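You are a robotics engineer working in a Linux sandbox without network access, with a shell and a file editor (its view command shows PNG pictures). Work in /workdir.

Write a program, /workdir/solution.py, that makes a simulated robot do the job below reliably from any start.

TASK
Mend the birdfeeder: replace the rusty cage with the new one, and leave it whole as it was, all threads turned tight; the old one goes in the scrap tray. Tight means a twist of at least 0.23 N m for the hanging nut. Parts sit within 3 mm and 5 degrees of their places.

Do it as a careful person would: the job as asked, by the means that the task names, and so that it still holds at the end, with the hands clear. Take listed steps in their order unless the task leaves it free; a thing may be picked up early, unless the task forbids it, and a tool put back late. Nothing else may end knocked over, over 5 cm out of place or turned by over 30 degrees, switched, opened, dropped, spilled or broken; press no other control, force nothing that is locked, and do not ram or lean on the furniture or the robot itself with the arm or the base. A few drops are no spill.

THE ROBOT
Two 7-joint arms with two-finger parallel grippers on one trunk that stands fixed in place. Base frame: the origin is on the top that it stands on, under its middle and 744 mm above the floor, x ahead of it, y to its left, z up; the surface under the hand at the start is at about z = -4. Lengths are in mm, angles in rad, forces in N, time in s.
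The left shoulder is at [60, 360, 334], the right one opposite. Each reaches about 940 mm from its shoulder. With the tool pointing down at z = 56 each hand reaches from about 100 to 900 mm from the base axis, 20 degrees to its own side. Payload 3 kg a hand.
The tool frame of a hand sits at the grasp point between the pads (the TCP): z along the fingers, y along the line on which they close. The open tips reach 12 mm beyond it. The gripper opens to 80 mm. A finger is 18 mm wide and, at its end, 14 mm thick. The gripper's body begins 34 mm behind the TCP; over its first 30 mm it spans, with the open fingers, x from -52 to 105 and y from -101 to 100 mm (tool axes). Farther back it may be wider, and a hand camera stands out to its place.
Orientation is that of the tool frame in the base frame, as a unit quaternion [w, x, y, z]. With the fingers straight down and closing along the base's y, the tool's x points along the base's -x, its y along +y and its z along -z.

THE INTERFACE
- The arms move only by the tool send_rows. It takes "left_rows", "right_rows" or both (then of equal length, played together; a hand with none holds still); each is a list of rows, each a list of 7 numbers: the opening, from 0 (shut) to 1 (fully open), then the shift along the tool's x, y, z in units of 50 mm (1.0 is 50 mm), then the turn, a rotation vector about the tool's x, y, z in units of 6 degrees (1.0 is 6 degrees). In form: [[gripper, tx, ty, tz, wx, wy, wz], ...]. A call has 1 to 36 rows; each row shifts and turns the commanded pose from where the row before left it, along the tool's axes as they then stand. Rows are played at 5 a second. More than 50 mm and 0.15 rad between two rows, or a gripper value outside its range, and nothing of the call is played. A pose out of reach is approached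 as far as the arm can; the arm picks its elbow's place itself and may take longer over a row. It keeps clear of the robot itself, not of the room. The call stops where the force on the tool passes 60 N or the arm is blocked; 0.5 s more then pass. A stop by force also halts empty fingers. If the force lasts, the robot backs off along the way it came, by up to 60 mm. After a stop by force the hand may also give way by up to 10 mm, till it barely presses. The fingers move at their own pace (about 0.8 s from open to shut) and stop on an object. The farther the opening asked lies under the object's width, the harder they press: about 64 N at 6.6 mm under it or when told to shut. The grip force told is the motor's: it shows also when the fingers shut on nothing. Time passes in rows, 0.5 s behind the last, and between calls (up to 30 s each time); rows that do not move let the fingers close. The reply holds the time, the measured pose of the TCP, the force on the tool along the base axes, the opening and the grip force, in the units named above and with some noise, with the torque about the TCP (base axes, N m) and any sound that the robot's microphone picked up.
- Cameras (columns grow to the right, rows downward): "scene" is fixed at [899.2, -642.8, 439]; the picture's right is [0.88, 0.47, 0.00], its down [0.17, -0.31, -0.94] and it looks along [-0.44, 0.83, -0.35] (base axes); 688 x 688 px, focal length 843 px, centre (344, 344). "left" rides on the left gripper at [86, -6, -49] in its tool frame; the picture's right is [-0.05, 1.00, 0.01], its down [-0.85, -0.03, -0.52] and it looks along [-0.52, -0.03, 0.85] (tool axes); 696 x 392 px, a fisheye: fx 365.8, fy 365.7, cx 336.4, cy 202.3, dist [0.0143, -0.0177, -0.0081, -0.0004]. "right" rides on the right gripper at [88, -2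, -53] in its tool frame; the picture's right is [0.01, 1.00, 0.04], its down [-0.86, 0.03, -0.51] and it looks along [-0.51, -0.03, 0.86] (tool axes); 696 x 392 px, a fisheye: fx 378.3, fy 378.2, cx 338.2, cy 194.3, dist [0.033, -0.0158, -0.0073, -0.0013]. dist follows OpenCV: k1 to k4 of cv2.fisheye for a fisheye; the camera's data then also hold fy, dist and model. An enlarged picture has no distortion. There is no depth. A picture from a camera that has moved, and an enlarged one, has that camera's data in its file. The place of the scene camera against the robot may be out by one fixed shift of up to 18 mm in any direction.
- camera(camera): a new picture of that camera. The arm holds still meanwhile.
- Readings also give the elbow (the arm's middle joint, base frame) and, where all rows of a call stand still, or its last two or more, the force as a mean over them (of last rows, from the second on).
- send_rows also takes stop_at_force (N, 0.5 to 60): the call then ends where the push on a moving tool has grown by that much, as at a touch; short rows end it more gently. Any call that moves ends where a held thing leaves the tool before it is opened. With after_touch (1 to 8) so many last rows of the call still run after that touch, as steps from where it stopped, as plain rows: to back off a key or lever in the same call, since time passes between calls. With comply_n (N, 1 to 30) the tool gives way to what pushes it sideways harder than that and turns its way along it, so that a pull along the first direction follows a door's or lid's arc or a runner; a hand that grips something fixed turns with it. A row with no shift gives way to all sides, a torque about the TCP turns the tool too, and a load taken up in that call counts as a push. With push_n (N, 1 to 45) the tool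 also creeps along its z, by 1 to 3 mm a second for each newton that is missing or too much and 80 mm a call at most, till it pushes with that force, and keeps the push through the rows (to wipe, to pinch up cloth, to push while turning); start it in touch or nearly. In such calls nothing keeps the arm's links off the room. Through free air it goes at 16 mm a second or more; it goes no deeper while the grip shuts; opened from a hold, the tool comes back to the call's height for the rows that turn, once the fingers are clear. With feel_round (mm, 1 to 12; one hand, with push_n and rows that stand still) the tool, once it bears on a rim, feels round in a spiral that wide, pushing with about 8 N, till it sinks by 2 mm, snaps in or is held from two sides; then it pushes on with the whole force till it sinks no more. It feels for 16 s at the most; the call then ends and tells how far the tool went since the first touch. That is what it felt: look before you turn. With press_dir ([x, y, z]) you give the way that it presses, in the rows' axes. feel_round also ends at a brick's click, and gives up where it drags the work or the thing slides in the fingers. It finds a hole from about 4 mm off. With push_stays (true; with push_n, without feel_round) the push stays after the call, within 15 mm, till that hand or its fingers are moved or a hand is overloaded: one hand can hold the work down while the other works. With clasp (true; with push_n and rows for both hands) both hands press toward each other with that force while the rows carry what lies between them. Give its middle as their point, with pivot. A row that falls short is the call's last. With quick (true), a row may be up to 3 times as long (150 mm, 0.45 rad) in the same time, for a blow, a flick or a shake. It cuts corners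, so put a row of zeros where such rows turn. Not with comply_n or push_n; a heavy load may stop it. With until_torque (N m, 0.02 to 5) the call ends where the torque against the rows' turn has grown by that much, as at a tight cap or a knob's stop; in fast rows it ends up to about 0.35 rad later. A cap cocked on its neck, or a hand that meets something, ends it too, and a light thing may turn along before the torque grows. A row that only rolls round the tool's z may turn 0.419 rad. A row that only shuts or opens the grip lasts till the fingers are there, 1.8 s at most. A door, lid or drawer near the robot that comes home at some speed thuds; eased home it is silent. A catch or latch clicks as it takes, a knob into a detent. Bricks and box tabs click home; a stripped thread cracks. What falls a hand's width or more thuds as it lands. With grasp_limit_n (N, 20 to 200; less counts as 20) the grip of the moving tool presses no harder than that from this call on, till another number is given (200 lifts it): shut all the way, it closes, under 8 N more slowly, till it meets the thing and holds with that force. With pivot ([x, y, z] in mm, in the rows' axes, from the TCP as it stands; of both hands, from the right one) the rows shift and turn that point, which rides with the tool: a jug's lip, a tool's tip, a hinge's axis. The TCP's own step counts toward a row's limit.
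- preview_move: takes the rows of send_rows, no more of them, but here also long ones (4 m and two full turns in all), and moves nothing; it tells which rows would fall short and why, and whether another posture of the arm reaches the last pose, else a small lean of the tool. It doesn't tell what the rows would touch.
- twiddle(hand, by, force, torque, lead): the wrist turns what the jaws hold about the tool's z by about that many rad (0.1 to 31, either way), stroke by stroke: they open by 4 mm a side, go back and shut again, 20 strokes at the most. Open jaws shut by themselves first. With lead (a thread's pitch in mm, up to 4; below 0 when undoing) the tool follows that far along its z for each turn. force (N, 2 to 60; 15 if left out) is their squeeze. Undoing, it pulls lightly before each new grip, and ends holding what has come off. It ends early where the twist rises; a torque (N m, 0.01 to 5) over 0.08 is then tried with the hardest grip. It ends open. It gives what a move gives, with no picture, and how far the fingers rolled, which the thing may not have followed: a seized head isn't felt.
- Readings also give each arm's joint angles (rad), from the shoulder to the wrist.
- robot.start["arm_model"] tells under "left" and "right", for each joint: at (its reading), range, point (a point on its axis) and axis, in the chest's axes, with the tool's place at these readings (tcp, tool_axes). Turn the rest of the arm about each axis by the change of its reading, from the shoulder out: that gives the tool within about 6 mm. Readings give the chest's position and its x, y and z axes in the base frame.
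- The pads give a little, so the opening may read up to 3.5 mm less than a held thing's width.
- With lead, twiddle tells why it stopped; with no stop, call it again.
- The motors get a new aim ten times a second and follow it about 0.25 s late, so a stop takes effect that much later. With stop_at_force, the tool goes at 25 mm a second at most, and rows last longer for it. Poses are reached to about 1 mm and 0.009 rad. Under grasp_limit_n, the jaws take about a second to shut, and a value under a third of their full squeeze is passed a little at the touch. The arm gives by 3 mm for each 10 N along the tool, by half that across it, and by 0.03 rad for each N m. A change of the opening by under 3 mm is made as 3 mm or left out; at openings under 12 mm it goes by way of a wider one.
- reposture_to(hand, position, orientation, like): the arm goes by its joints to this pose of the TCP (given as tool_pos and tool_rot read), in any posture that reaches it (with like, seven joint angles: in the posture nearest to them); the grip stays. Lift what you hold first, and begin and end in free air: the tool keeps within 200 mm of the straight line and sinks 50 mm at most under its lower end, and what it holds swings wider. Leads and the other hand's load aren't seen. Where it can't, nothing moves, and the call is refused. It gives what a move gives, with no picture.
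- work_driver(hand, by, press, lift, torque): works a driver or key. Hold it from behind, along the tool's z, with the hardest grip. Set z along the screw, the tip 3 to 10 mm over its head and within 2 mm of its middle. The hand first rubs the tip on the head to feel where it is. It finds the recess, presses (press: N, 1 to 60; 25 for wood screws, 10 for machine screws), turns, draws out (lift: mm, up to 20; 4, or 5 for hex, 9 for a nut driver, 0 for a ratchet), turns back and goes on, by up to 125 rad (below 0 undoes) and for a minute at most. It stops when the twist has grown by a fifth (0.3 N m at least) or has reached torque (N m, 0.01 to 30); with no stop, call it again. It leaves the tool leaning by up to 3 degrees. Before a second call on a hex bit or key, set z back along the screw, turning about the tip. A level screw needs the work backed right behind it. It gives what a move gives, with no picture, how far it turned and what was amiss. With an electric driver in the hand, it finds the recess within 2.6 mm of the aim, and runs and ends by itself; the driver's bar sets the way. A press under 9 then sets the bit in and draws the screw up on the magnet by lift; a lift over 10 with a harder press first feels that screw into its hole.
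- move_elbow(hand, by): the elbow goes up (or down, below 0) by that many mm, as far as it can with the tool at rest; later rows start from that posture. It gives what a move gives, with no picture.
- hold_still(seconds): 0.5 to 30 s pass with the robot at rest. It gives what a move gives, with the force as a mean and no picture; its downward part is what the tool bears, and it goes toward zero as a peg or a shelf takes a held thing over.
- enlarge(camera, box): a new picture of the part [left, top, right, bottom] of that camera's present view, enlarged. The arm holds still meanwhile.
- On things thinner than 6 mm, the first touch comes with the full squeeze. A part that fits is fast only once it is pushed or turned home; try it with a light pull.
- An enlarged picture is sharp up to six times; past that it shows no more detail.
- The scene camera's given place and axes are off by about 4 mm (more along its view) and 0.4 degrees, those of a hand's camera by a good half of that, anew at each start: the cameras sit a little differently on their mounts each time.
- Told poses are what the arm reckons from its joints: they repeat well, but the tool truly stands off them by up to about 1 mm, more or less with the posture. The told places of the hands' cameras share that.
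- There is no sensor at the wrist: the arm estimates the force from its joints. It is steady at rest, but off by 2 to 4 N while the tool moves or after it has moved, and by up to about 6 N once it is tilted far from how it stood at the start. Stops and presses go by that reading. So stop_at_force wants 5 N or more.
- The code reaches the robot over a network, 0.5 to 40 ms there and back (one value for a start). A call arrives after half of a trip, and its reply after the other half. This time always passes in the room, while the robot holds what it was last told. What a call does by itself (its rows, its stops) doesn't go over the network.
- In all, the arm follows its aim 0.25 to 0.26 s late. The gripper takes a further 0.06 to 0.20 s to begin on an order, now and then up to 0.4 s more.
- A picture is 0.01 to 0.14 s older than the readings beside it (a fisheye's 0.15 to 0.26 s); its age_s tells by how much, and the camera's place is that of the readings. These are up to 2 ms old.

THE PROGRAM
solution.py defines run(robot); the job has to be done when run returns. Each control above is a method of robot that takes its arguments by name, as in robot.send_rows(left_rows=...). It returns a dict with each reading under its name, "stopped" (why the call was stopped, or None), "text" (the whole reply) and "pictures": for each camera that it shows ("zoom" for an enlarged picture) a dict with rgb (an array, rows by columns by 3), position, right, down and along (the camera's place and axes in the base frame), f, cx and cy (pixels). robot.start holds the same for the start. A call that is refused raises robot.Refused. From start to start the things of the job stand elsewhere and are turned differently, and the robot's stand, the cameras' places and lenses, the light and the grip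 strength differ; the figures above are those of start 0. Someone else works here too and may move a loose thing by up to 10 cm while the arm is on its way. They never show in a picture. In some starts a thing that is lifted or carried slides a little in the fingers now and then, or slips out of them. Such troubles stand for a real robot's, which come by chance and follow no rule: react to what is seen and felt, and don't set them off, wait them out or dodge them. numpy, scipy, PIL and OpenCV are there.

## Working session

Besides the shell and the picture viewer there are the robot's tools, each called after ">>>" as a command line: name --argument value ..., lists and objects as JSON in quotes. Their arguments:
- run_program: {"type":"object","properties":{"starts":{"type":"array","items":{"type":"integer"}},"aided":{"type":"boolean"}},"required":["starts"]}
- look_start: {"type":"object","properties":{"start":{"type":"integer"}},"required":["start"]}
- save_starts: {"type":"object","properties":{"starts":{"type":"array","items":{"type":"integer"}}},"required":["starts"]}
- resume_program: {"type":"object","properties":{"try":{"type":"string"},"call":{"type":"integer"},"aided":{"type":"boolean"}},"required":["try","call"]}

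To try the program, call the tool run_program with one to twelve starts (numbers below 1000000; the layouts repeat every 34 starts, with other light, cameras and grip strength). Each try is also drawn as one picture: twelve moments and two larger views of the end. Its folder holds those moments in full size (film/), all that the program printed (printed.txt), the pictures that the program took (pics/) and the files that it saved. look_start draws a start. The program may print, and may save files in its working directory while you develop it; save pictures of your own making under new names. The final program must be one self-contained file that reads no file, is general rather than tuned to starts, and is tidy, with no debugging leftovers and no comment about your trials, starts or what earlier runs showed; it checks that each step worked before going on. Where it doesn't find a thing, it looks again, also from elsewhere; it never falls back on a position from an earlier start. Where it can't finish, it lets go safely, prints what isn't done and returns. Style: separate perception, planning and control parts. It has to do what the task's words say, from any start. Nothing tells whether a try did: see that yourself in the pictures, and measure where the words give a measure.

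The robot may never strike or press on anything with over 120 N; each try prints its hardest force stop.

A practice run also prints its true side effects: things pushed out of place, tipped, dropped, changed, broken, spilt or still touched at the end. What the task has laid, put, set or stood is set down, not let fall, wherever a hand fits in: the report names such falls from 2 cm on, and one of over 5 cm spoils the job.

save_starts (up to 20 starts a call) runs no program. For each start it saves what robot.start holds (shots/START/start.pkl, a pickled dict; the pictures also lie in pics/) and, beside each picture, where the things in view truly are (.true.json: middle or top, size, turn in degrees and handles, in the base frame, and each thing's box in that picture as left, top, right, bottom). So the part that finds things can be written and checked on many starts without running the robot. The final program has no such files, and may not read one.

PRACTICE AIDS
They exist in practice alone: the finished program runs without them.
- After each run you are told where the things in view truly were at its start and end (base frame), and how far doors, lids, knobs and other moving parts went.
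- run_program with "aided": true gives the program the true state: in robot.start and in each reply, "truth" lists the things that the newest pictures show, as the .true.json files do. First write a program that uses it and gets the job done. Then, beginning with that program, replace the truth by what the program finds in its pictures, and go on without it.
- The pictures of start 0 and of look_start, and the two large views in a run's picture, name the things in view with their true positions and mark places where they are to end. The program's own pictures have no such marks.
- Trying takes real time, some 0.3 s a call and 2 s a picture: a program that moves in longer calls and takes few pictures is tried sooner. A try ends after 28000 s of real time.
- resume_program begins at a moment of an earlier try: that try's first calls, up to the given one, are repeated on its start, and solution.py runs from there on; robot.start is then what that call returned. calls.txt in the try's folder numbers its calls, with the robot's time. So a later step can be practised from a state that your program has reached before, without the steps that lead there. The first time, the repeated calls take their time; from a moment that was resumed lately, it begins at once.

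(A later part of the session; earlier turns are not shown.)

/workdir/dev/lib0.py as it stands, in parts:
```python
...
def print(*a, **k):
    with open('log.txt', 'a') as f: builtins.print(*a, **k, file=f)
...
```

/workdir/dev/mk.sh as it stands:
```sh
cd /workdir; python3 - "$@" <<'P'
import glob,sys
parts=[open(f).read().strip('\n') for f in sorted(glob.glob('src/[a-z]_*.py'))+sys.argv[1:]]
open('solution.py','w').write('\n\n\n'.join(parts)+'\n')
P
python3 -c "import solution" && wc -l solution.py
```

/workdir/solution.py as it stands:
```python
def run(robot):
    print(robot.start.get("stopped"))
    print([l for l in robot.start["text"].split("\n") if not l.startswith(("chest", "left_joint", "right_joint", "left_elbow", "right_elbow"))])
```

```bash
cd /workdir && python3 - <<'P'
for run,rng in (('030_start23',(130,540)),):
    L=[l.split() for l in open(f'runs/{run}/calls.txt')]
    t=[0]+[float(l[1]) for l in L]
    print(' '.join(f"{i}:{L[i-1][3][0]}" if L[i-1][3][0]!='s' else f"{t[i]-t[i-1]:.1f}" for i in range(rng[0],rng[1]+1)))
P
echo; awk '$1>=745' runs/031_start23/moves.txt | awk '{d=$2-p; p=$2; printf "%s:%.1f ", $1, d}'; echo; grep -v "None$" runs/031_start23/moves.txt | cut -c1-210
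```

```text
1.5 1.3 0.9 2.2 134:p 0.7 0.8 137:e 2.5 1.4 0.9 2.8 1.5 1.3 1.0 2.1 146:p 0.8 0.7 149:e 2.4 1.5 1.0 2.7 1.5 1.5 1.1 2.1 158:p 0.7 0.7 161:e 2.3 1.4 0.9 2.8 1.5 1.3 1.0 2.1 170:p 0.8 0.7 173:e 2.4 1.6 0.9 2.7 1.5 1.3 1.0 2.1 182:p 0.8 0.7 185:e 2.4 1.3 0.9 2.7 1.6 1.3 0.9 2.2 194:p 0.7 0.8 197:e 2.4 1.3 0.9 2.7 1.5 1.4 0.9 2.1 206:p 0.7 0.7 209:e 2.3 1.4 0.9 2.7 1.5 1.3 1.0 2.1 218:p 0.7 0.7 221:e 2.4 1.3 1.0 2.7 1.6 1.3 228:p 1.0 4.7 1.3 232:p 2.7 0.7 235:c 0.7 237:c 238:p 2.8 1.2 241:p 1.9 0.9 0.7 245:e 1.0 2.8 0.7 249:e 1.5 1.6 0.7 253:e 254:p 0.7 3.5 7.6 0.7 259:e 1.2 2.6 1.0 1.1 1.5 0.7 266:e 267:p 1.0 3.3 1.3 271:p 2.7 0.7 274:c 0.7 276:c 277:p 2.8 1.1 280:p 2.2 0.7 283:e 1.0 2.9 0.7 287:e 1.5 1.5 290:p 1.5 2.7 7.5 0.8 295:e 1.2 2.5 0.9 1.3 0.9 1.3 0.9 1.4 1.3 0.7 306:e 307:p 0.9 2.9 1.9 311:p 2.9 0.7 314:c 0.8 316:c 317:p 2.7 319:p 2.4 0.7 322:e 0.9 2.8 0.7 326:e 2.0 1.5 329:p 1.5 2.1 7.6 0.7 334:e 1.1 2.4 1.0 1.5 0.9 1.5 0.9 1.8 1.3 0.7 345:e 346:p 0.9 2.7 349:p 2.9 0.8 352:c 0.7 354:c 355:p 2.8 357:p 2.1 1.0 360:e 1.0 2.9 0.8 364:e 2.1 1.6 367:p 3.1 3.4 7.3 0.7 372:e 1.4 2.2 0.9 1.2 1.0 1.1 1.0 1.3 1.4 0.7 383:e 384:p 2.1 0.9 387:p 2.7 0.7 390:c 0.8 392:c 393:p 2.8 395:p 2.1 0.7 398:e 399:p 1.7 0.7 402:e 1.0 3.0 0.7 406:e 1.6 1.5 409:p 3.1 2.5 0.8 0.7 414:e 1.3 2.7 7.8 0.7 3.9 0.9 1.3 1.3 0.8 424:e 425:p 2.3 1.0 428:p 2.7 0.8 431:c 0.7 433:c 434:p 2.8 436:p 2.1 0.7 439:e 440:p 1.5 1.3 0.8 444:e 0.9 2.7 0.7 448:e 1.5 1.5 451:p 3.2 1.3 1.4 455:p 2.1 1.6 458:p 2.8 0.8 461:c 0.7 463:c 464:p 2.8 466:p 2.1 0.7 469:e 470:p 1.4 0.7 473:e 474:p 2.5 1.5 477:e 478:p 1.4 0.7 481:e 482:p 1.9 0.7 485:e 486:p 1.3 1.7 0.7 490:e 0.9 2.5 0.7 494:e 1.5 1.5 497:p 3.2 2.1 0.7 0.7 502:e 1.0 2.8 2.7 3.9 0.9 1.4 1.3 0.7 511:e 512:p 2.3 514:p 3.0 0.7 517:c 0.8 519:c 520:p 2.7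 522:p 2.2 0.7 525:e 1.6 527:p 1.8 1.3 0.7 531:e 0.9 2.9 0.8 535:e 1.9 1.5 538:p 3.1 2.5

745:939.4 746:0.7 748:2.8 749:1.3 750:1.7 751:0.7 752:0.8 753:0.7 754:0.7 755:0.8 756:0.7 757:0.7 758:0.8 759:0.7 760:0.7 761:0.7 762:0.8 763:0.7 764:0.9 765:0.8 766:0.7 767:0.7 768:0.7 769:0.8 770:0.7 771:0.7 772:0.9 773:0.7 774:0.8 775:0.8 776:0.9 777:0.7 778:2.3 779:1.4 780:0.9 781:2.1 783:0.8 784:0.7 786:2.4 787:1.5 788:1.8 789:0.7 790:0.7 791:0.7 792:2.4 793:1.3 794:1.5 796:4.2 797:1.3 799:2.8 800:0.7 802:0.8 
255 303.2 right 15 {} [533.7, -9.5, 210.7] [0.3, 1.8, 0.3] [-0.19, 0.17, -0.05] 0.0 24.3 stopped in row 8 (right hand): the held thing left the tool; the commanded pose is now the measured one
306 376.3 right 33 {'stop_at_force': 6} [624.4, -16.7, 24.7] [-0.1, 1.9, -1.5] [-0.06, 0.0, -0.12] 25.1 30.6 stopped in row 24 (right hand): the force on the tool changed by as much as was asked; the commanded 
359 456.1 left 11 {'stop_at_force': 6} [619.2, 189.3, 48.8] [-1.5, -1.8, -0.6] [0.16, -0.07, -0.2] 25.5 30.9 stopped in row 9 (left hand): the force on the tool changed by as much as was asked; the commanded po
361 458.6 left 8 {'stop_at_force': 6} [619.8, 189.5, 48.8] [-1.9, -2.6, 0.7] [0.47, -0.06, -0.12] 25.5 31.1 stopped in row 5 (left hand): the force on the tool changed by as much as was asked; the commanded pos
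396 504.0 right 11 {'stop_at_force': 6} [628.2, -105.6, 31.8] [-0.8, 1.7, 1.5] [-0.21, -0.07, -0.23] 56.0 30.8 stopped in row 9 (right hand): the force on the tool changed by as much as was asked; the commanded
429 549.6 right 11 {'stop_at_force': 6} [484.6, -201.4, 117.3] [-0.8, -0.4, 1.7] [0.0, -0.21, -0.31] 54.9 30.7 stopped in row 9 (right hand): the force on the tool changed by as much as was asked; the commanded
431 551.9 right 8 {'stop_at_force': 6} [485.0, -201.5, 117.2] [-1.1, 0.3, 0.4] [-0.08, -0.08, -0.22] 54.9 31.2 stopped in row 4 (right hand): the force on the tool changed by as much as was asked; the commanded
433 554.1 right 8 {'stop_at_force': 6} [485.1, -201.7, 117.2] [-1.8, 0.4, 0.7] [-0.06, -0.14, -0.24] 54.9 30.8 stopped in row 4 (right hand): the force on the tool changed by as much as was asked; the commanded
474 611.1 left 19 {'stop_at_force': 6} [485.1, 45.4, 119.5] [-0.8, -2.3, 1.7] [0.33, -0.2, -0.12] 54.9 30.1 stopped in row 17 (left hand): the force on the tool changed by as much as was asked; the commanded po
515 662.8 right 18 {'stop_at_force': 6} [483.9, 44.0, 137.8] [-0.3, 2.6, -0.8] [-0.1, -0.01, -0.1] 56.1 31.1 stopped in row 15 (right hand): the force on the tool changed by as much as was asked; the commanded 
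556 711.2 left 19 {'stop_at_force': 6} [486.1, 46.4, 163.8] [-1.7, -2.7, 2.4] [0.38, -0.33, -0.4] 25.5 31.2 stopped in row 16 (left hand): the force on the tool changed by as much as was asked; the commanded po
```

>>> resume_program --try "030_start23" --call 790 --aided true

```text
start 23: the program ran to its end; ended at 951 s after 0 calls; force stops 0; side effects: feeder nut is still touched; feeder collar was dropped, not set down; picture: runs/033_start23/film.png
truly, at the start (base frame, mm): feeder base middle [489.0, 39.0, 92.0], turned 93.0 degrees; new cage middle [494.0, 244.0, 63.0], turned -42.0 degrees; green hood middle [489.0, 39.0, 145.0], turned 93.0 degrees; hanging nut middle [489.0, 39.0, 190.0], turned -100.0 degrees; rusty cage middle [489.0, 39.0, 68.0], turned 93.0 degrees; feeder scrap top [484.0, -200.0, 12.0], turned -83.0 degrees; bird feeder leaflet middle [293.0, 181.0, 140.0], turned 96.0 degrees; cork project board middle [456.0, 78.0, 4.0], turned 96.0 degrees; scrap tray middle [484.0, -200.0, 24.0], turned -83.0 degrees
truly, at the end (base frame, mm): feeder base middle [491.0, 46.0, 92.0], turned 29.0 degrees; new cage middle [491.0, 47.0, 68.0], turned -109.0 degrees; green collar middle [539.0, 291.0, 19.0], turned 110.0 degrees; green hood middle [622.0, 192.0, 30.0], turned 96.0 degrees; hanging nut middle [491.0, 46.0, 189.0], turned 99.0 degrees; rusty cage middle [483.0, -198.0, 67.0], turned 99.0 degrees; feeder scrap top [484.0, -199.0, 12.0], turned -83.0 degrees; cork project board middle [456.0, 78.0, 4.0], turned 96.0 degrees; bird feeder leaflet middle [293.0, 181.0, 140.0], turned 96.0 degrees; scrap tray middle [484.0, -199.0, 24.0], turned -83.0 degrees
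None
['time: 951.1', 'left_tool_pos: [379.8, 352.4, 466.4]', 'left_tool_rot: [-0.003, 0.608, 0.794, 0.002]', 'left_wrist_force: [1.4, -1.7, -0.7]', 'left_wrist_torque: [0.17, 0.27, -0.17]', 'left_grip_width: 80.0', 'left_grip_force: 0.1', 'right_tool_pos: [491.3, 46.8, 195.9]', 'right_tool_rot: [-0.009, 0.728, -0.686, 0.005]', 'right_wrist_force: [0.0, -1.5, 44.9]', 'right_wrist_torque: [-0.43, 0.11, 0.88]', 'right_grip_width: 5.8', 'right_grip_force: 31.3', "right joints allow a turn about the tool's z of: [3.491, -3.316]"]
```

```bash
cd /workdir; ls runs | tail -3; ls runs/033_start23; head -3 runs/033_start23/calls.txt; wc -l runs/033_start23/calls.txt
```

```text
031_start23
032_start23
033_start23
calls.txt
film
film.png
printed.txt
solution.py
1 0.1 s preview_move
2 1.6 s send_rows
3 1.6 s preview_move
790 runs/033_start23/calls.txt
```

View /workdir/runs/033_start23/film.png

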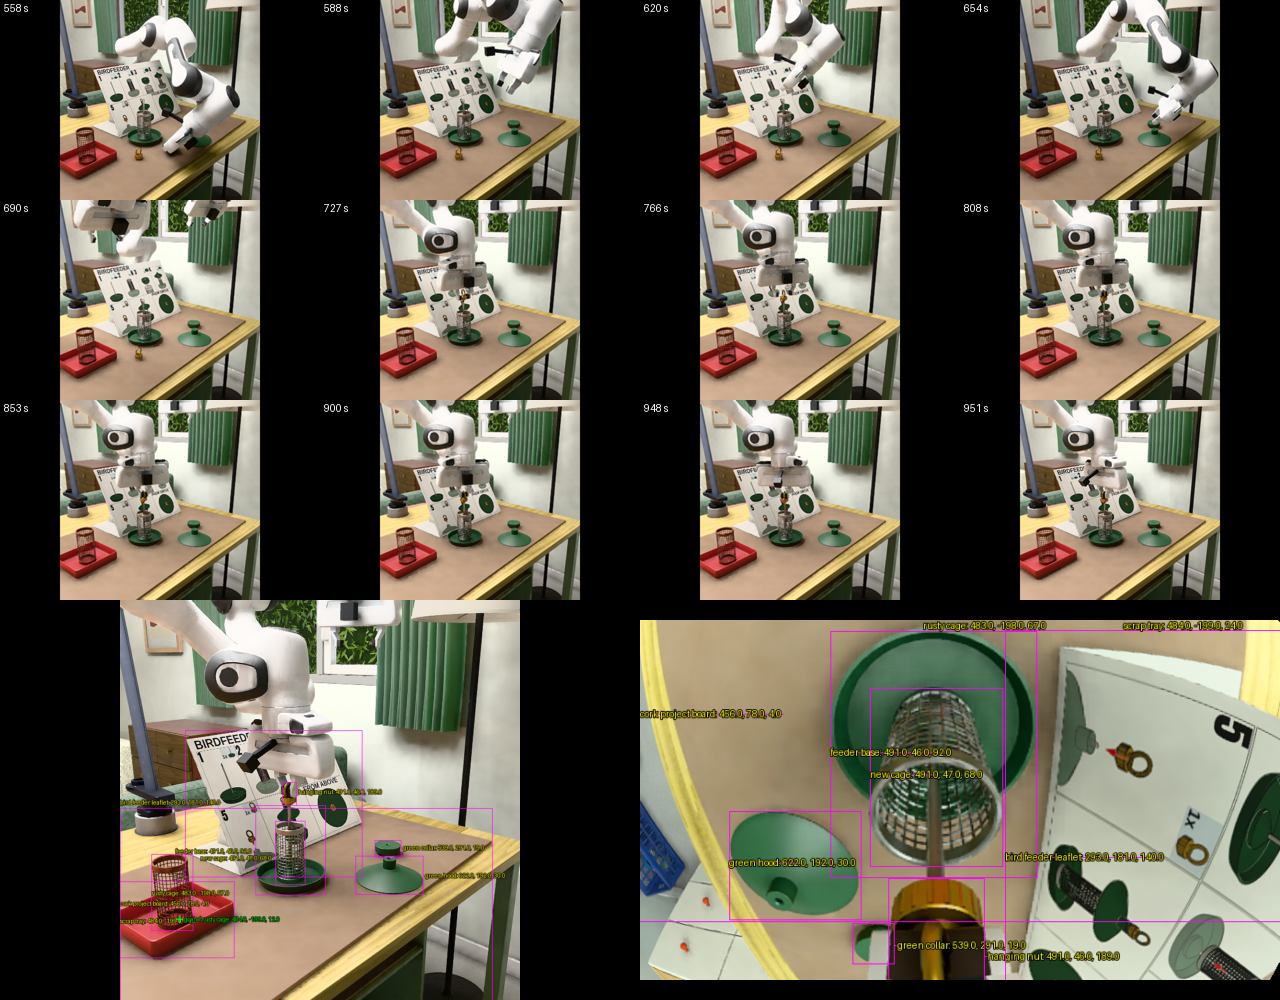

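```bash
cd /workdir && sh dev/mk.sh && cmp solution.py /tmp/final_030.py && echo identical; ls runs | sed 's/.*start//' | sort -n | uniq | tr '\n' ' '
```

```text
1871 solution.py
identical
0 1 2 3 4 5 6 7 8 9 10 11 12 13 14 15 16 17 18 19 20 21 22 23 24 25 26 27 28 29 30 31 34 35 36 37 38 39 40 41 42 43 44 45 46 47 48 50 51 52 53 69 78 87 112 34006 680003 680015 
```

>>> run_program --starts '[32,33,1201,2402,3603,4804,56005,77206,308407,509608,710809,912010]'

```text
start 32: the program ran to its end; ended at 940 s after 779 calls; force stops 0; side effects: none; picture: runs/034_start32/film.png
truly, at the start (base frame, mm): feeder base middle [528.0, 12.0, 88.0], turned 94.0 degrees; new cage middle [472.0, 255.0, 57.0], turned 1.0 degrees; green hood middle [528.0, 12.0, 143.0], turned 94.0 degrees; hanging nut middle [528.0, 12.0, 191.0], turned -33.0 degrees; rusty cage middle [528.0, 12.0, 63.0], turned 94.0 degrees; feeder scrap top [416.0, -271.0, 4.0], turned 22.0 degrees; scrap tray middle [416.0, -271.0, 16.0], turned 22.0 degrees; bird feeder leaflet middle [250.0, 113.0, 127.0], turned 91.0 degrees; cork project board middle [407.0, 3.0, -5.0], turned 91.0 degrees
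truly, at the end (base frame, mm): feeder base middle [530.0, 16.0, 88.0], turned 92.0 degrees; new cage middle [531.0, 15.0, 63.0], turned -5.0 degrees; green hood middle [529.0, 16.0, 143.0], turned 91.0 degrees; hanging nut middle [530.0, 16.0, 189.0], turned -134.0 degrees; rusty cage middle [417.0, -269.0, 62.0], turned 99.0 degrees; feeder scrap top [416.0, -270.0, 4.0], turned 22.0 degrees; scrap tray middle [416.0, -270.0, 16.0], turned 22.0 degrees
Trouble: the collar has left the fingers.
Trouble: the hanging nut has left the fingers.
The feeder is mended.

start 33: the program ran to its end; ended at 992 s after 812 calls; force stops 0; side effects: none; picture: runs/034_start33/film.png
truly, at the start (base frame, mm): feeder base middle [491.0, 19.0, 91.0], turned 140.0 degrees; new cage middle [403.0, 293.0, 61.0], turned 55.0 degrees; green hood middle [491.0, 19.0, 144.0], turned 140.0 degrees; hanging nut middle [491.0, 19.0, 189.0], turned 140.0 degrees; rusty cage middle [491.0, 19.0, 66.0], turned 140.0 degrees; feeder scrap top [416.0, -208.0, 9.0], turned -160.0 degrees; bird feeder leaflet middle [266.0, 176.0, 137.0], turned 89.0 degrees; scrap tray middle [416.0, -208.0, 20.0], turned -160.0 degrees; cork project board middle [407.0, 61.0, 1.0], turned 89.0 degrees
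truly, at the end (base frame, mm): feeder base middle [490.0, 18.0, 91.0], turned 140.0 degrees; new cage middle [490.0, 19.0, 66.0], turned 45.0 degrees; green hood middle [490.0, 19.0, 144.0], turned 139.0 degrees; hanging nut middle [490.0, 18.0, 189.0], turned 108.0 degrees; rusty cage middle [417.0, -209.0, 65.0], turned 148.0 degrees; feeder scrap top [416.0, -208.0, 9.0], turned -160.0 degrees; scrap tray middle [416.0, -208.0, 20.0], turned -160.0 degrees; bird feeder leaflet middle [266.0, 176.0, 137.0], turned 89.0 degrees
Trouble: the collar is not where it should be.
The feeder is mended.

start 1201: the program ran to its end; ended at 1051 s after 877 calls; force stops 0; side effects: none; picture: runs/034_start1201/film.png
truly, at the start (base frame, mm): feeder base middle [552.0, -35.0, 94.0], turned 121.0 degrees; new cage middle [475.0, 178.0, 64.0], turned -18.0 degrees; green hood middle [552.0, -35.0, 148.0], turned 121.0 degrees; hanging nut middle [552.0, -35.0, 193.0], turned 121.0 degrees; rusty cage middle [552.0, -35.0, 69.0], turned 121.0 degrees; feeder scrap top [430.0, -264.0, 12.0], turned -14.0 degrees; scrap tray middle [430.0, -264.0, 24.0], turned -14.0 degrees; cork project board middle [450.0, -12.0, 3.0], turned 83.0 degrees; bird feeder leaflet middle [319.0, 124.0, 131.0], turned 83.0 degrees
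truly, at the end (base frame, mm): feeder base middle [560.0, -24.0, 94.0], turned 113.0 degrees; new cage middle [559.0, -24.0, 69.0], turned -26.0 degrees; green hood middle [559.0, -24.0, 148.0], turned 112.0 degrees; hanging nut middle [560.0, -24.0, 193.0], turned 109.0 degrees; rusty cage middle [429.0, -264.0, 68.0], turned 121.0 degrees; feeder scrap top [430.0, -263.0, 12.0], turned -14.0 degrees; bird feeder leaflet middle [319.0, 125.0, 131.0], turned 83.0 degrees; scrap tray middle [430.0, -263.0, 24.0], turned -14.0 degrees; cork project board middle [451.0, -11.0, 3.0], turned 83.0 degrees
The feeder is mended.

start 2402: the program ran to its end; ended at 948 s after 776 calls; force stops 0; side effects: none; picture: runs/034_start2402/film.png
truly, at the start (base frame, mm): feeder base middle [559.0, 43.0, 91.0], turned 128.0 degrees; new cage middle [541.0, 276.0, 63.0], turned 79.0 degrees; green hood middle [559.0, 43.0, 143.0], turned 128.0 degrees; hanging nut middle [559.0, 43.0, 187.0], turned -115.0 degrees; rusty cage middle [559.0, 43.0, 68.0], turned 128.0 degrees; feeder scrap top [457.0, -285.0, 13.0], turned -166.0 degrees; bird feeder leaflet middle [318.0, 108.0, 139.0], turned 88.0 degrees; scrap tray middle [457.0, -285.0, 24.0], turned -166.0 degrees; cork project board middle [465.0, -10.0, 4.0], turned 88.0 degrees
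truly, at the end (base frame, mm): feeder base middle [568.0, 40.0, 91.0], turned 131.0 degrees; new cage middle [568.0, 40.0, 68.0], turned 77.0 degrees; green hood middle [568.0, 40.0, 143.0], turned 131.0 degrees; hanging nut middle [568.0, 40.0, 187.0], turned 98.0 degrees; rusty cage middle [457.0, -285.0, 67.0], turned 133.0 degrees; feeder scrap top [457.0, -285.0, 13.0], turned -166.0 degrees; bird feeder leaflet middle [318.0, 109.0, 139.0], turned 88.0 degrees; cork project board middle [465.0, -10.0, 4.0], turned 88.0 degrees; scrap tray middle [457.0, -285.0, 24.0], turned -166.0 degrees
The feeder is mended.

start 3603: the program ran to its end; ended at 1192 s after 944 calls; force stops 0; side effects: none; picture: runs/034_start3603/film.png
truly, at the start (base frame, mm): feeder base middle [491.0, 19.0, 91.0], turned 140.0 degrees; new cage middle [403.0, 293.0, 61.0], turned 55.0 degrees; green hood middle [491.0, 19.0, 144.0], turned 140.0 degrees; hanging nut middle [491.0, 19.0, 189.0], turned 140.0 degrees; rusty cage middle [491.0, 19.0, 66.0], turned 140.0 degrees; feeder scrap top [416.0, -208.0, 9.0], turned -160.0 degrees; scrap tray middle [416.0, -208.0, 20.0], turned -160.0 degrees; bird feeder leaflet middle [266.0, 176.0, 137.0], turned 89.0 degrees
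truly, at the end (base frame, mm): feeder base middle [485.0, 15.0, 91.0], turned 136.0 degrees; new cage middle [485.0, 15.0, 66.0], turned 53.0 degrees; green hood middle [484.0, 15.0, 144.0], turned 136.0 degrees; hanging nut middle [485.0, 15.0, 189.0], turned -73.0 degrees; rusty cage middle [418.0, -209.0, 65.0], turned 144.0 degrees; feeder scrap top [416.0, -208.0, 9.0], turned -160.0 degrees; scrap tray middle [416.0, -208.0, 20.0], turned -160.0 degrees; bird feeder leaflet middle [266.0, 176.0, 137.0], turned 89.0 degrees
Trouble: the hanging nut has left the fingers.
Trouble: the hand met something on its way to the hanging nut.
Trouble: the new cage has left the fingers.
The feeder is mended.

start 4804: the program ran to its end; ended at 906 s after 762 calls; force stops 0; side effects: none; picture: runs/034_start4804/film.png
truly, at the start (base frame, mm): feeder base middle [555.0, 18.0, 88.0], turned 30.0 degrees; new cage middle [559.0, 243.0, 58.0], turned 15.0 degrees; green hood middle [555.0, 18.0, 141.0], turned 30.0 degrees; hanging nut middle [555.0, 18.0, 186.0], turned 30.0 degrees; rusty cage middle [555.0, 18.0, 63.0], turned 30.0 degrees; feeder scrap top [382.0, -187.0, 6.0], turned -95.0 degrees; bird feeder leaflet middle [321.0, 217.0, 130.0], turned 78.0 degrees; scrap tray middle [382.0, -187.0, 16.0], turned -95.0 degrees; cork project board middle [439.0, 74.0, -2.0], turned 78.0 degrees
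truly, at the end (base frame, mm): feeder base middle [560.0, 14.0, 88.0], turned 24.0 degrees; new cage middle [560.0, 14.0, 63.0], turned 0.0 degrees; green hood middle [560.0, 14.0, 141.0], turned 24.0 degrees; hanging nut middle [560.0, 14.0, 186.0], turned 140.0 degrees; rusty cage middle [384.0, -187.0, 62.0], turned 39.0 degrees; feeder scrap top [382.0, -187.0, 6.0], turned -95.0 degrees; bird feeder leaflet middle [321.0, 217.0, 130.0], turned 78.0 degrees; scrap tray middle [382.0, -187.0, 16.0], turned -95.0 degrees
The feeder is mended.

start 56005: the program ran to its end; ended at 892 s after 751 calls; force stops 0; side effects: none; picture: runs/034_start56005/film.png
truly, at the start (base frame, mm): feeder base middle [577.0, 114.0, 90.0], turned 50.0 degrees; new cage middle [530.0, 295.0, 59.0], turned 41.0 degrees; green hood middle [577.0, 114.0, 146.0], turned 50.0 degrees; hanging nut middle [577.0, 114.0, 194.0], turned -50.0 degrees; rusty cage middle [577.0, 114.0, 64.0], turned 50.0 degrees; feeder scrap top [452.0, -130.0, 4.0], turned 79.0 degrees; bird feeder leaflet middle [294.0, 244.0, 126.0], turned 87.0 degrees; scrap tray middle [452.0, -130.0, 15.0], turned 79.0 degrees
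truly, at the end (base frame, mm): feeder base middle [580.0, 116.0, 90.0], turned 52.0 degrees; new cage middle [579.0, 116.0, 64.0], turned 37.0 degrees; green hood middle [579.0, 116.0, 146.0], turned 51.0 degrees; hanging nut middle [580.0, 116.0, 192.0], turned 78.0 degrees; rusty cage middle [452.0, -128.0, 63.0], turned 56.0 degrees; feeder scrap top [452.0, -130.0, 4.0], turned 79.0 degrees; bird feeder leaflet middle [294.0, 245.0, 126.0], turned 87.0 degrees; scrap tray middle [452.0, -130.0, 15.0], turned 79.0 degrees
The feeder is mended.

start 77206: the program ran to its end; ended at 1032 s after 841 calls; force stops 0; side effects: none; picture: runs/034_start77206/film.png
truly, at the start (base frame, mm): feeder base middle [560.0, -26.0, 90.0], turned 77.0 degrees; new cage middle [492.0, 202.0, 60.0], turned -132.0 degrees; green hood middle [560.0, -26.0, 144.0], turned 77.0 degrees; hanging nut middle [560.0, -26.0, 189.0], turned 77.0 degrees; rusty cage middle [560.0, -26.0, 65.0], turned 77.0 degrees; feeder scrap top [496.0, -216.0, 7.0], turned 8.0 degrees; scrap tray middle [496.0, -216.0, 17.0], turned 8.0 degrees
truly, at the end (base frame, mm): feeder base middle [564.0, -18.0, 90.0], turned 72.0 degrees; new cage middle [564.0, -18.0, 65.0], turned -143.0 degrees; green hood middle [564.0, -18.0, 144.0], turned 73.0 degrees; hanging nut middle [564.0, -18.0, 189.0], turned 52.0 degrees; rusty cage middle [498.0, -215.0, 63.0], turned 83.0 degrees; feeder scrap top [496.0, -216.0, 7.0], turned 8.0 degrees; scrap tray middle [496.0, -216.0, 17.0], turned 8.0 degrees; cork project board middle [445.0, 11.0, -1.0], turned 96.0 degrees; bird feeder leaflet middle [283.0, 106.0, 135.0], turned 96.0 degrees
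The feeder is mended.

start 308407: the program ran to its end; ended at 866 s after 704 calls; force stops 0; side effects: none; picture: runs/034_start308407/film.png
truly, at the start (base frame, mm): feeder base middle [569.0, 0.0, 83.0], turned 140.0 degrees; new cage middle [570.0, 194.0, 54.0], turned -51.0 degrees; green hood middle [569.0, 0.0, 136.0], turned 140.0 degrees; hanging nut middle [569.0, 0.0, 180.0], turned 12.0 degrees; rusty cage middle [569.0, 0.0, 59.0], turned 140.0 degrees; feeder scrap top [398.0, -224.0, 4.0], turned -149.0 degrees; scrap tray middle [398.0, -224.0, 15.0], turned -149.0 degrees; bird feeder leaflet middle [336.0, 183.0, 123.0], turned 77.0 degrees; cork project board middle [452.0, 40.0, -4.0], turned 77.0 degrees
truly, at the end (base frame, mm): feeder base middle [572.0, -3.0, 83.0], turned 136.0 degrees; new cage middle [571.0, -4.0, 59.0], turned -59.0 degrees; green hood middle [572.0, -3.0, 135.0], turned 136.0 degrees; hanging nut middle [572.0, -3.0, 179.0], turned 80.0 degrees; rusty cage middle [400.0, -224.0, 59.0], turned 145.0 degrees; feeder scrap top [399.0, -224.0, 4.0], turned -149.0 degrees; bird feeder leaflet middle [336.0, 183.0, 123.0], turned 77.0 degrees; scrap tray middle [399.0, -224.0, 15.0], turned -149.0 degrees
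The feeder is mended.

start 509608: the program ran to its end; ended at 1032 s after 836 calls; force stops 0; side effects: none; picture: runs/034_start509608/film.png
truly, at the start (base frame, mm): feeder base middle [484.0, 36.0, 85.0], turned 39.0 degrees; new cage middle [613.0, 270.0, 57.0], turned -162.0 degrees; green hood middle [484.0, 36.0, 136.0], turned 39.0 degrees; hanging nut middle [484.0, 36.0, 179.0], turned 113.0 degrees; rusty cage middle [484.0, 36.0, 62.0], turned 39.0 degrees; feeder scrap top [384.0, -127.0, 8.0], turned -98.0 degrees; bird feeder leaflet middle [327.0, 282.0, 127.0], turned 73.0 degrees
truly, at the end (base frame, mm): feeder base middle [487.0, 42.0, 85.0], turned 37.0 degrees; new cage middle [487.0, 42.0, 62.0], turned -170.0 degrees; green hood middle [487.0, 42.0, 136.0], turned -23.0 degrees; hanging nut middle [487.0, 42.0, 179.0], turned -54.0 degrees; rusty cage middle [383.0, -124.0, 61.0], turned 44.0 degrees; feeder scrap top [384.0, -127.0, 8.0], turned -98.0 degrees; bird feeder leaflet middle [327.0, 283.0, 127.0], turned 73.0 degrees; scrap tray middle [384.0, -127.0, 19.0], turned -98.0 degrees
Trouble: the rusty cage has left the fingers.
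The feeder is mended.

start 710809: the program ran to its end; ended at 870 s after 742 calls; force stops 0; side effects: none; picture: runs/034_start710809/film.png
truly, at the start (base frame, mm): feeder base middle [542.0, -40.0, 85.0], turned 104.0 degrees; new cage middle [544.0, 270.0, 57.0], turned -6.0 degrees; green hood middle [542.0, -40.0, 135.0], turned 104.0 degrees; hanging nut middle [542.0, -40.0, 178.0], turned -78.0 degrees; rusty cage middle [542.0, -40.0, 62.0], turned 104.0 degrees; feeder scrap top [488.0, -239.0, 9.0], turned -99.0 degrees; bird feeder leaflet middle [322.0, 139.0, 130.0], turned 90.0 degrees; scrap tray middle [488.0, -239.0, 19.0], turned -99.0 degrees; cork project board middle [466.0, 27.0, 0.0], turned 90.0 degrees
truly, at the end (base frame, mm): feeder base middle [540.0, -37.0, 85.0], turned 90.0 degrees; new cage middle [540.0, -37.0, 62.0], turned -25.0 degrees; green hood middle [540.0, -36.0, 135.0], turned 89.0 degrees; hanging nut middle [540.0, -37.0, 177.0], turned 29.0 degrees; rusty cage middle [487.0, -239.0, 61.0], turned 109.0 degrees; feeder scrap top [488.0, -238.0, 9.0], turned -99.0 degrees; scrap tray middle [488.0, -238.0, 19.0], turned -99.0 degrees; bird feeder leaflet middle [322.0, 139.0, 130.0], turned 90.0 degrees; cork project board middle [466.0, 27.0, 0.0], turned 90.0 degrees
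The feeder is mended.

start 912010: the program ran to its end; ended at 938 s after 770 calls; force stops 0; side effects: none; picture: runs/034_start912010/film.png
truly, at the start (base frame, mm): feeder base middle [485.0, 55.0, 95.0], turned 51.0 degrees; new cage middle [548.0, 172.0, 64.0], turned 159.0 degrees; green hood middle [485.0, 55.0, 152.0], turned 51.0 degrees; hanging nut middle [485.0, 55.0, 199.0], turned 18.0 degrees; rusty cage middle [485.0, 55.0, 70.0], turned 51.0 degrees; feeder scrap top [433.0, -146.0, 9.0], turned -137.0 degrees; bird feeder leaflet middle [333.0, 241.0, 137.0], turned 80.0 degrees
truly, at the end (base frame, mm): feeder base middle [491.0, 46.0, 95.0], turned 43.0 degrees; new cage middle [491.0, 45.0, 70.0], turned 145.0 degrees; green hood middle [491.0, 46.0, 152.0], turned 44.0 degrees; hanging nut middle [491.0, 46.0, 198.0], turned -4.0 degrees; rusty cage middle [436.0, -145.0, 68.0], turned 60.0 degrees; feeder scrap top [434.0, -146.0, 9.0], turned -137.0 degrees; bird feeder leaflet middle [333.0, 241.0, 137.0], turned 80.0 degrees; scrap tray middle [434.0, -146.0, 20.0], turned -137.0 degrees
The feeder is mended.
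```

View /workdir/runs/034_start3603/film.png

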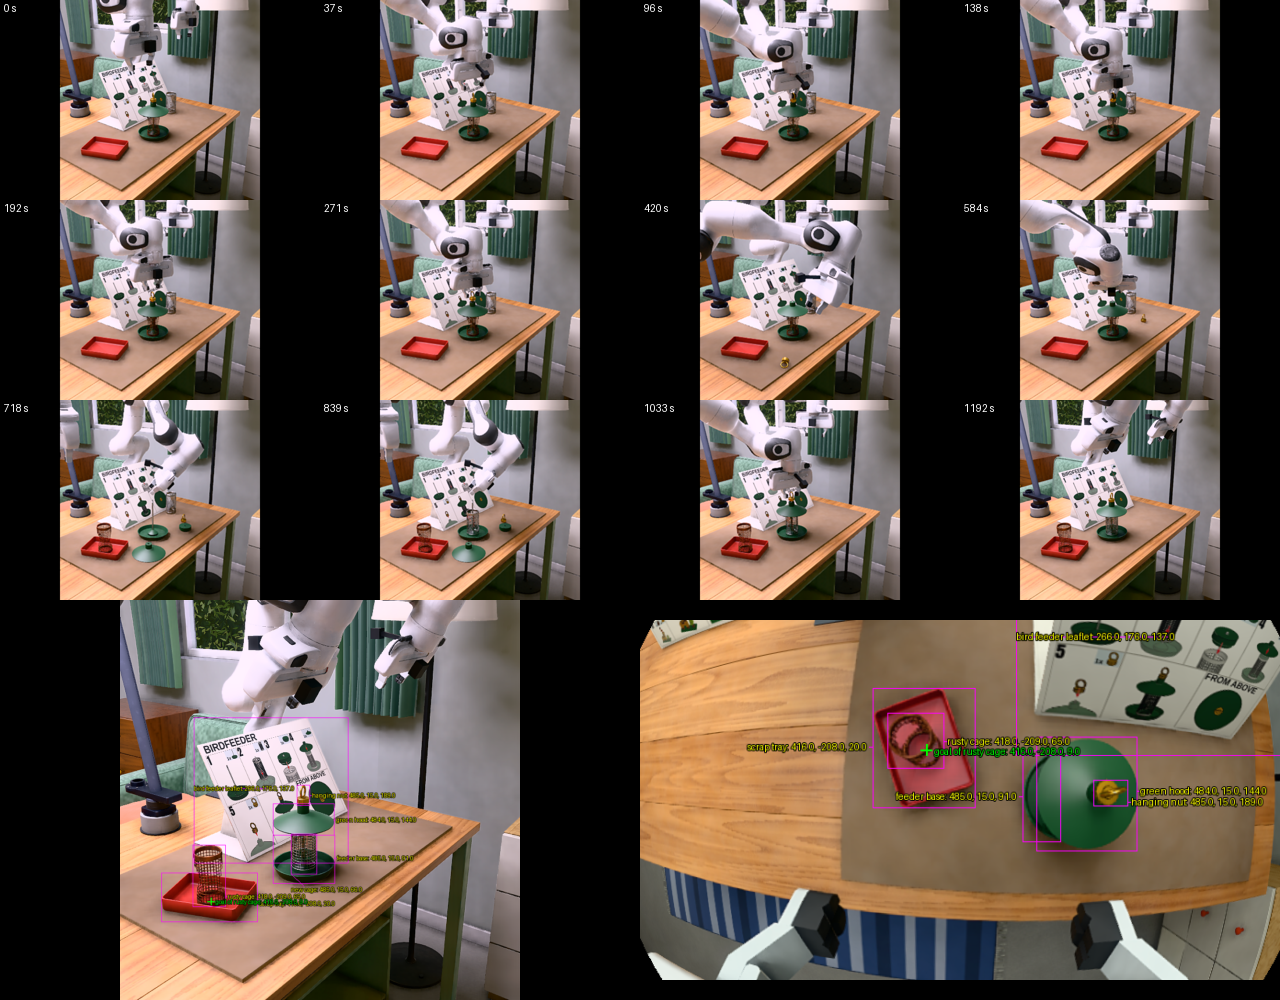

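```bash
cd /workdir && python3 - <<'P'
import glob
from PIL import Image, ImageDraw
runs=sorted(glob.glob('runs/030_*'))+sorted(glob.glob('runs/034_*'))
W,H=320,250
M=Image.new('RGB',(6*W,4*H))
for i,r in enumerate(runs):
    f=sorted(glob.glob(r+'/film/11_*.png'))[0]
    im=Image.open(f).convert('RGB'); w,h=im.size
    im=im.crop((0,int(.1*h),w,int(.88*h))).resize((W,H),Image.LANCZOS)
    ImageDraw.Draw(im).text((3,H-12),r.split('start')[1],fill=(255,255,0))
    M.paste(im,(i%6*W,i//6*H))
M.save('dev/ends.png')
P
cmp solution.py /tmp/final_030.py && cmp solution.py runs/034_start32/solution.py && echo identical; grep -nE "open\(|pickle|truth|start [0-9]|trial|debug|TODO" solution.py; head -30 solution.py; grep -h Trouble runs/030_*/printed.txt runs/034_*/printed.txt | sort | uniq -c; grep -l "left the fingers" runs/030_*/printed.txt runs/034_*/printed.txt
```

```text
identical
"""Mends the birdfeeder: nut, hood and collar come off, the rusty cage goes to the scrap
tray, the new cage goes on, and the feeder is put together again and turned tight.

Parts of the file: geometry and models, perception, planning, control, the job.
Lengths are in mm, angles in rad, forces in N, torques in N m.
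"""
from collections import Counter
from contextlib import contextmanager
from dataclasses import dataclass, replace
from functools import cached_property, lru_cache
from itertools import islice, product

import cv2
import numpy as np
from scipy import ndimage
from scipy.spatial.transform import Rotation

# ======================================================================================
# Geometry and models
# ======================================================================================

UP = np.array([0.0, 0.0, 1.0])


class Trouble(Exception):
    """A step did not work."""


def unit(v):
    return v / np.maximum(np.linalg.norm(v, axis=-1, keepdims=True), 1e-9)
      3 Trouble: the collar has left the fingers.
      1 Trouble: the collar is not where it should be.
      1 Trouble: the hand met something on its way to the hanging nut.
      2 Trouble: the hanging nut has left the fingers.
      1 Trouble: the hanging nut is not where it should be.
      1 Trouble: the hood has been moved.
      1 Trouble: the new cage has left the fingers.
      1 Trouble: the rusty cage has left the fingers.
runs/030_start23/printed.txt
runs/030_start25/printed.txt
runs/034_start32/printed.txt
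runs/034_start3603/printed.txt
runs/034_start509608/printed.txt
```

View /workdir/dev/ends.png

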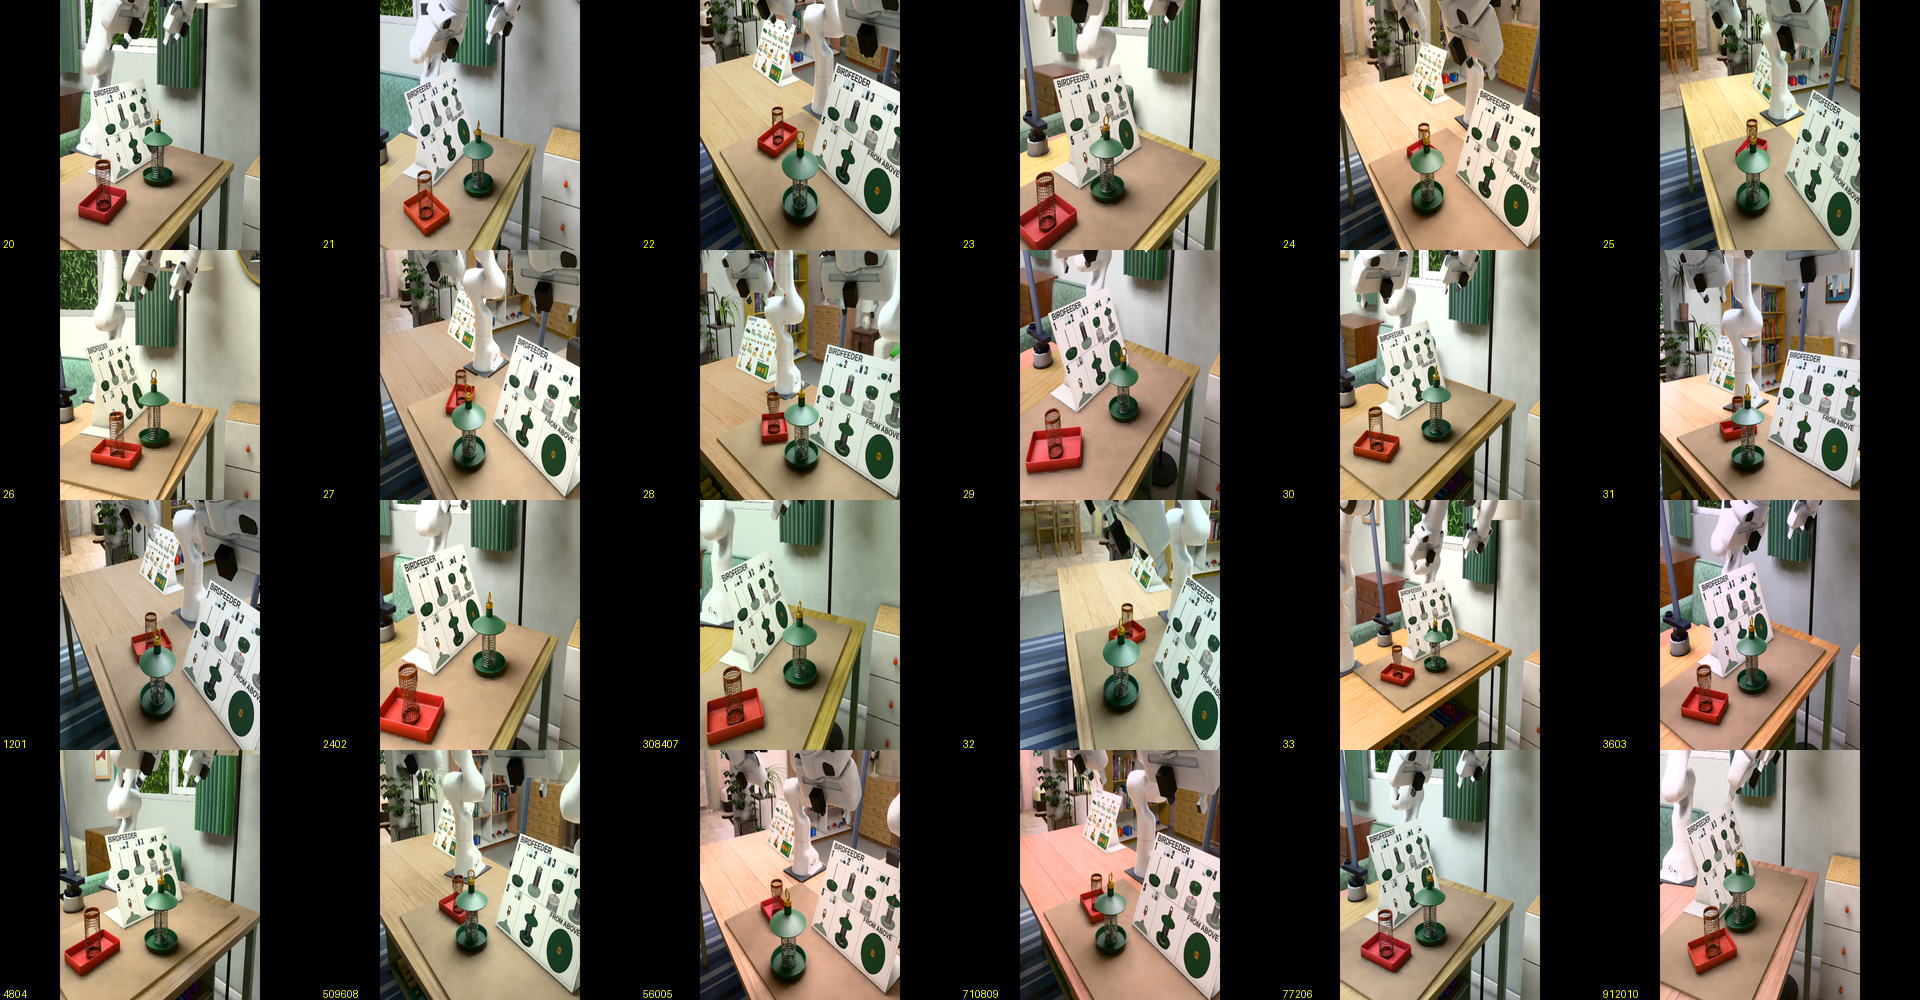

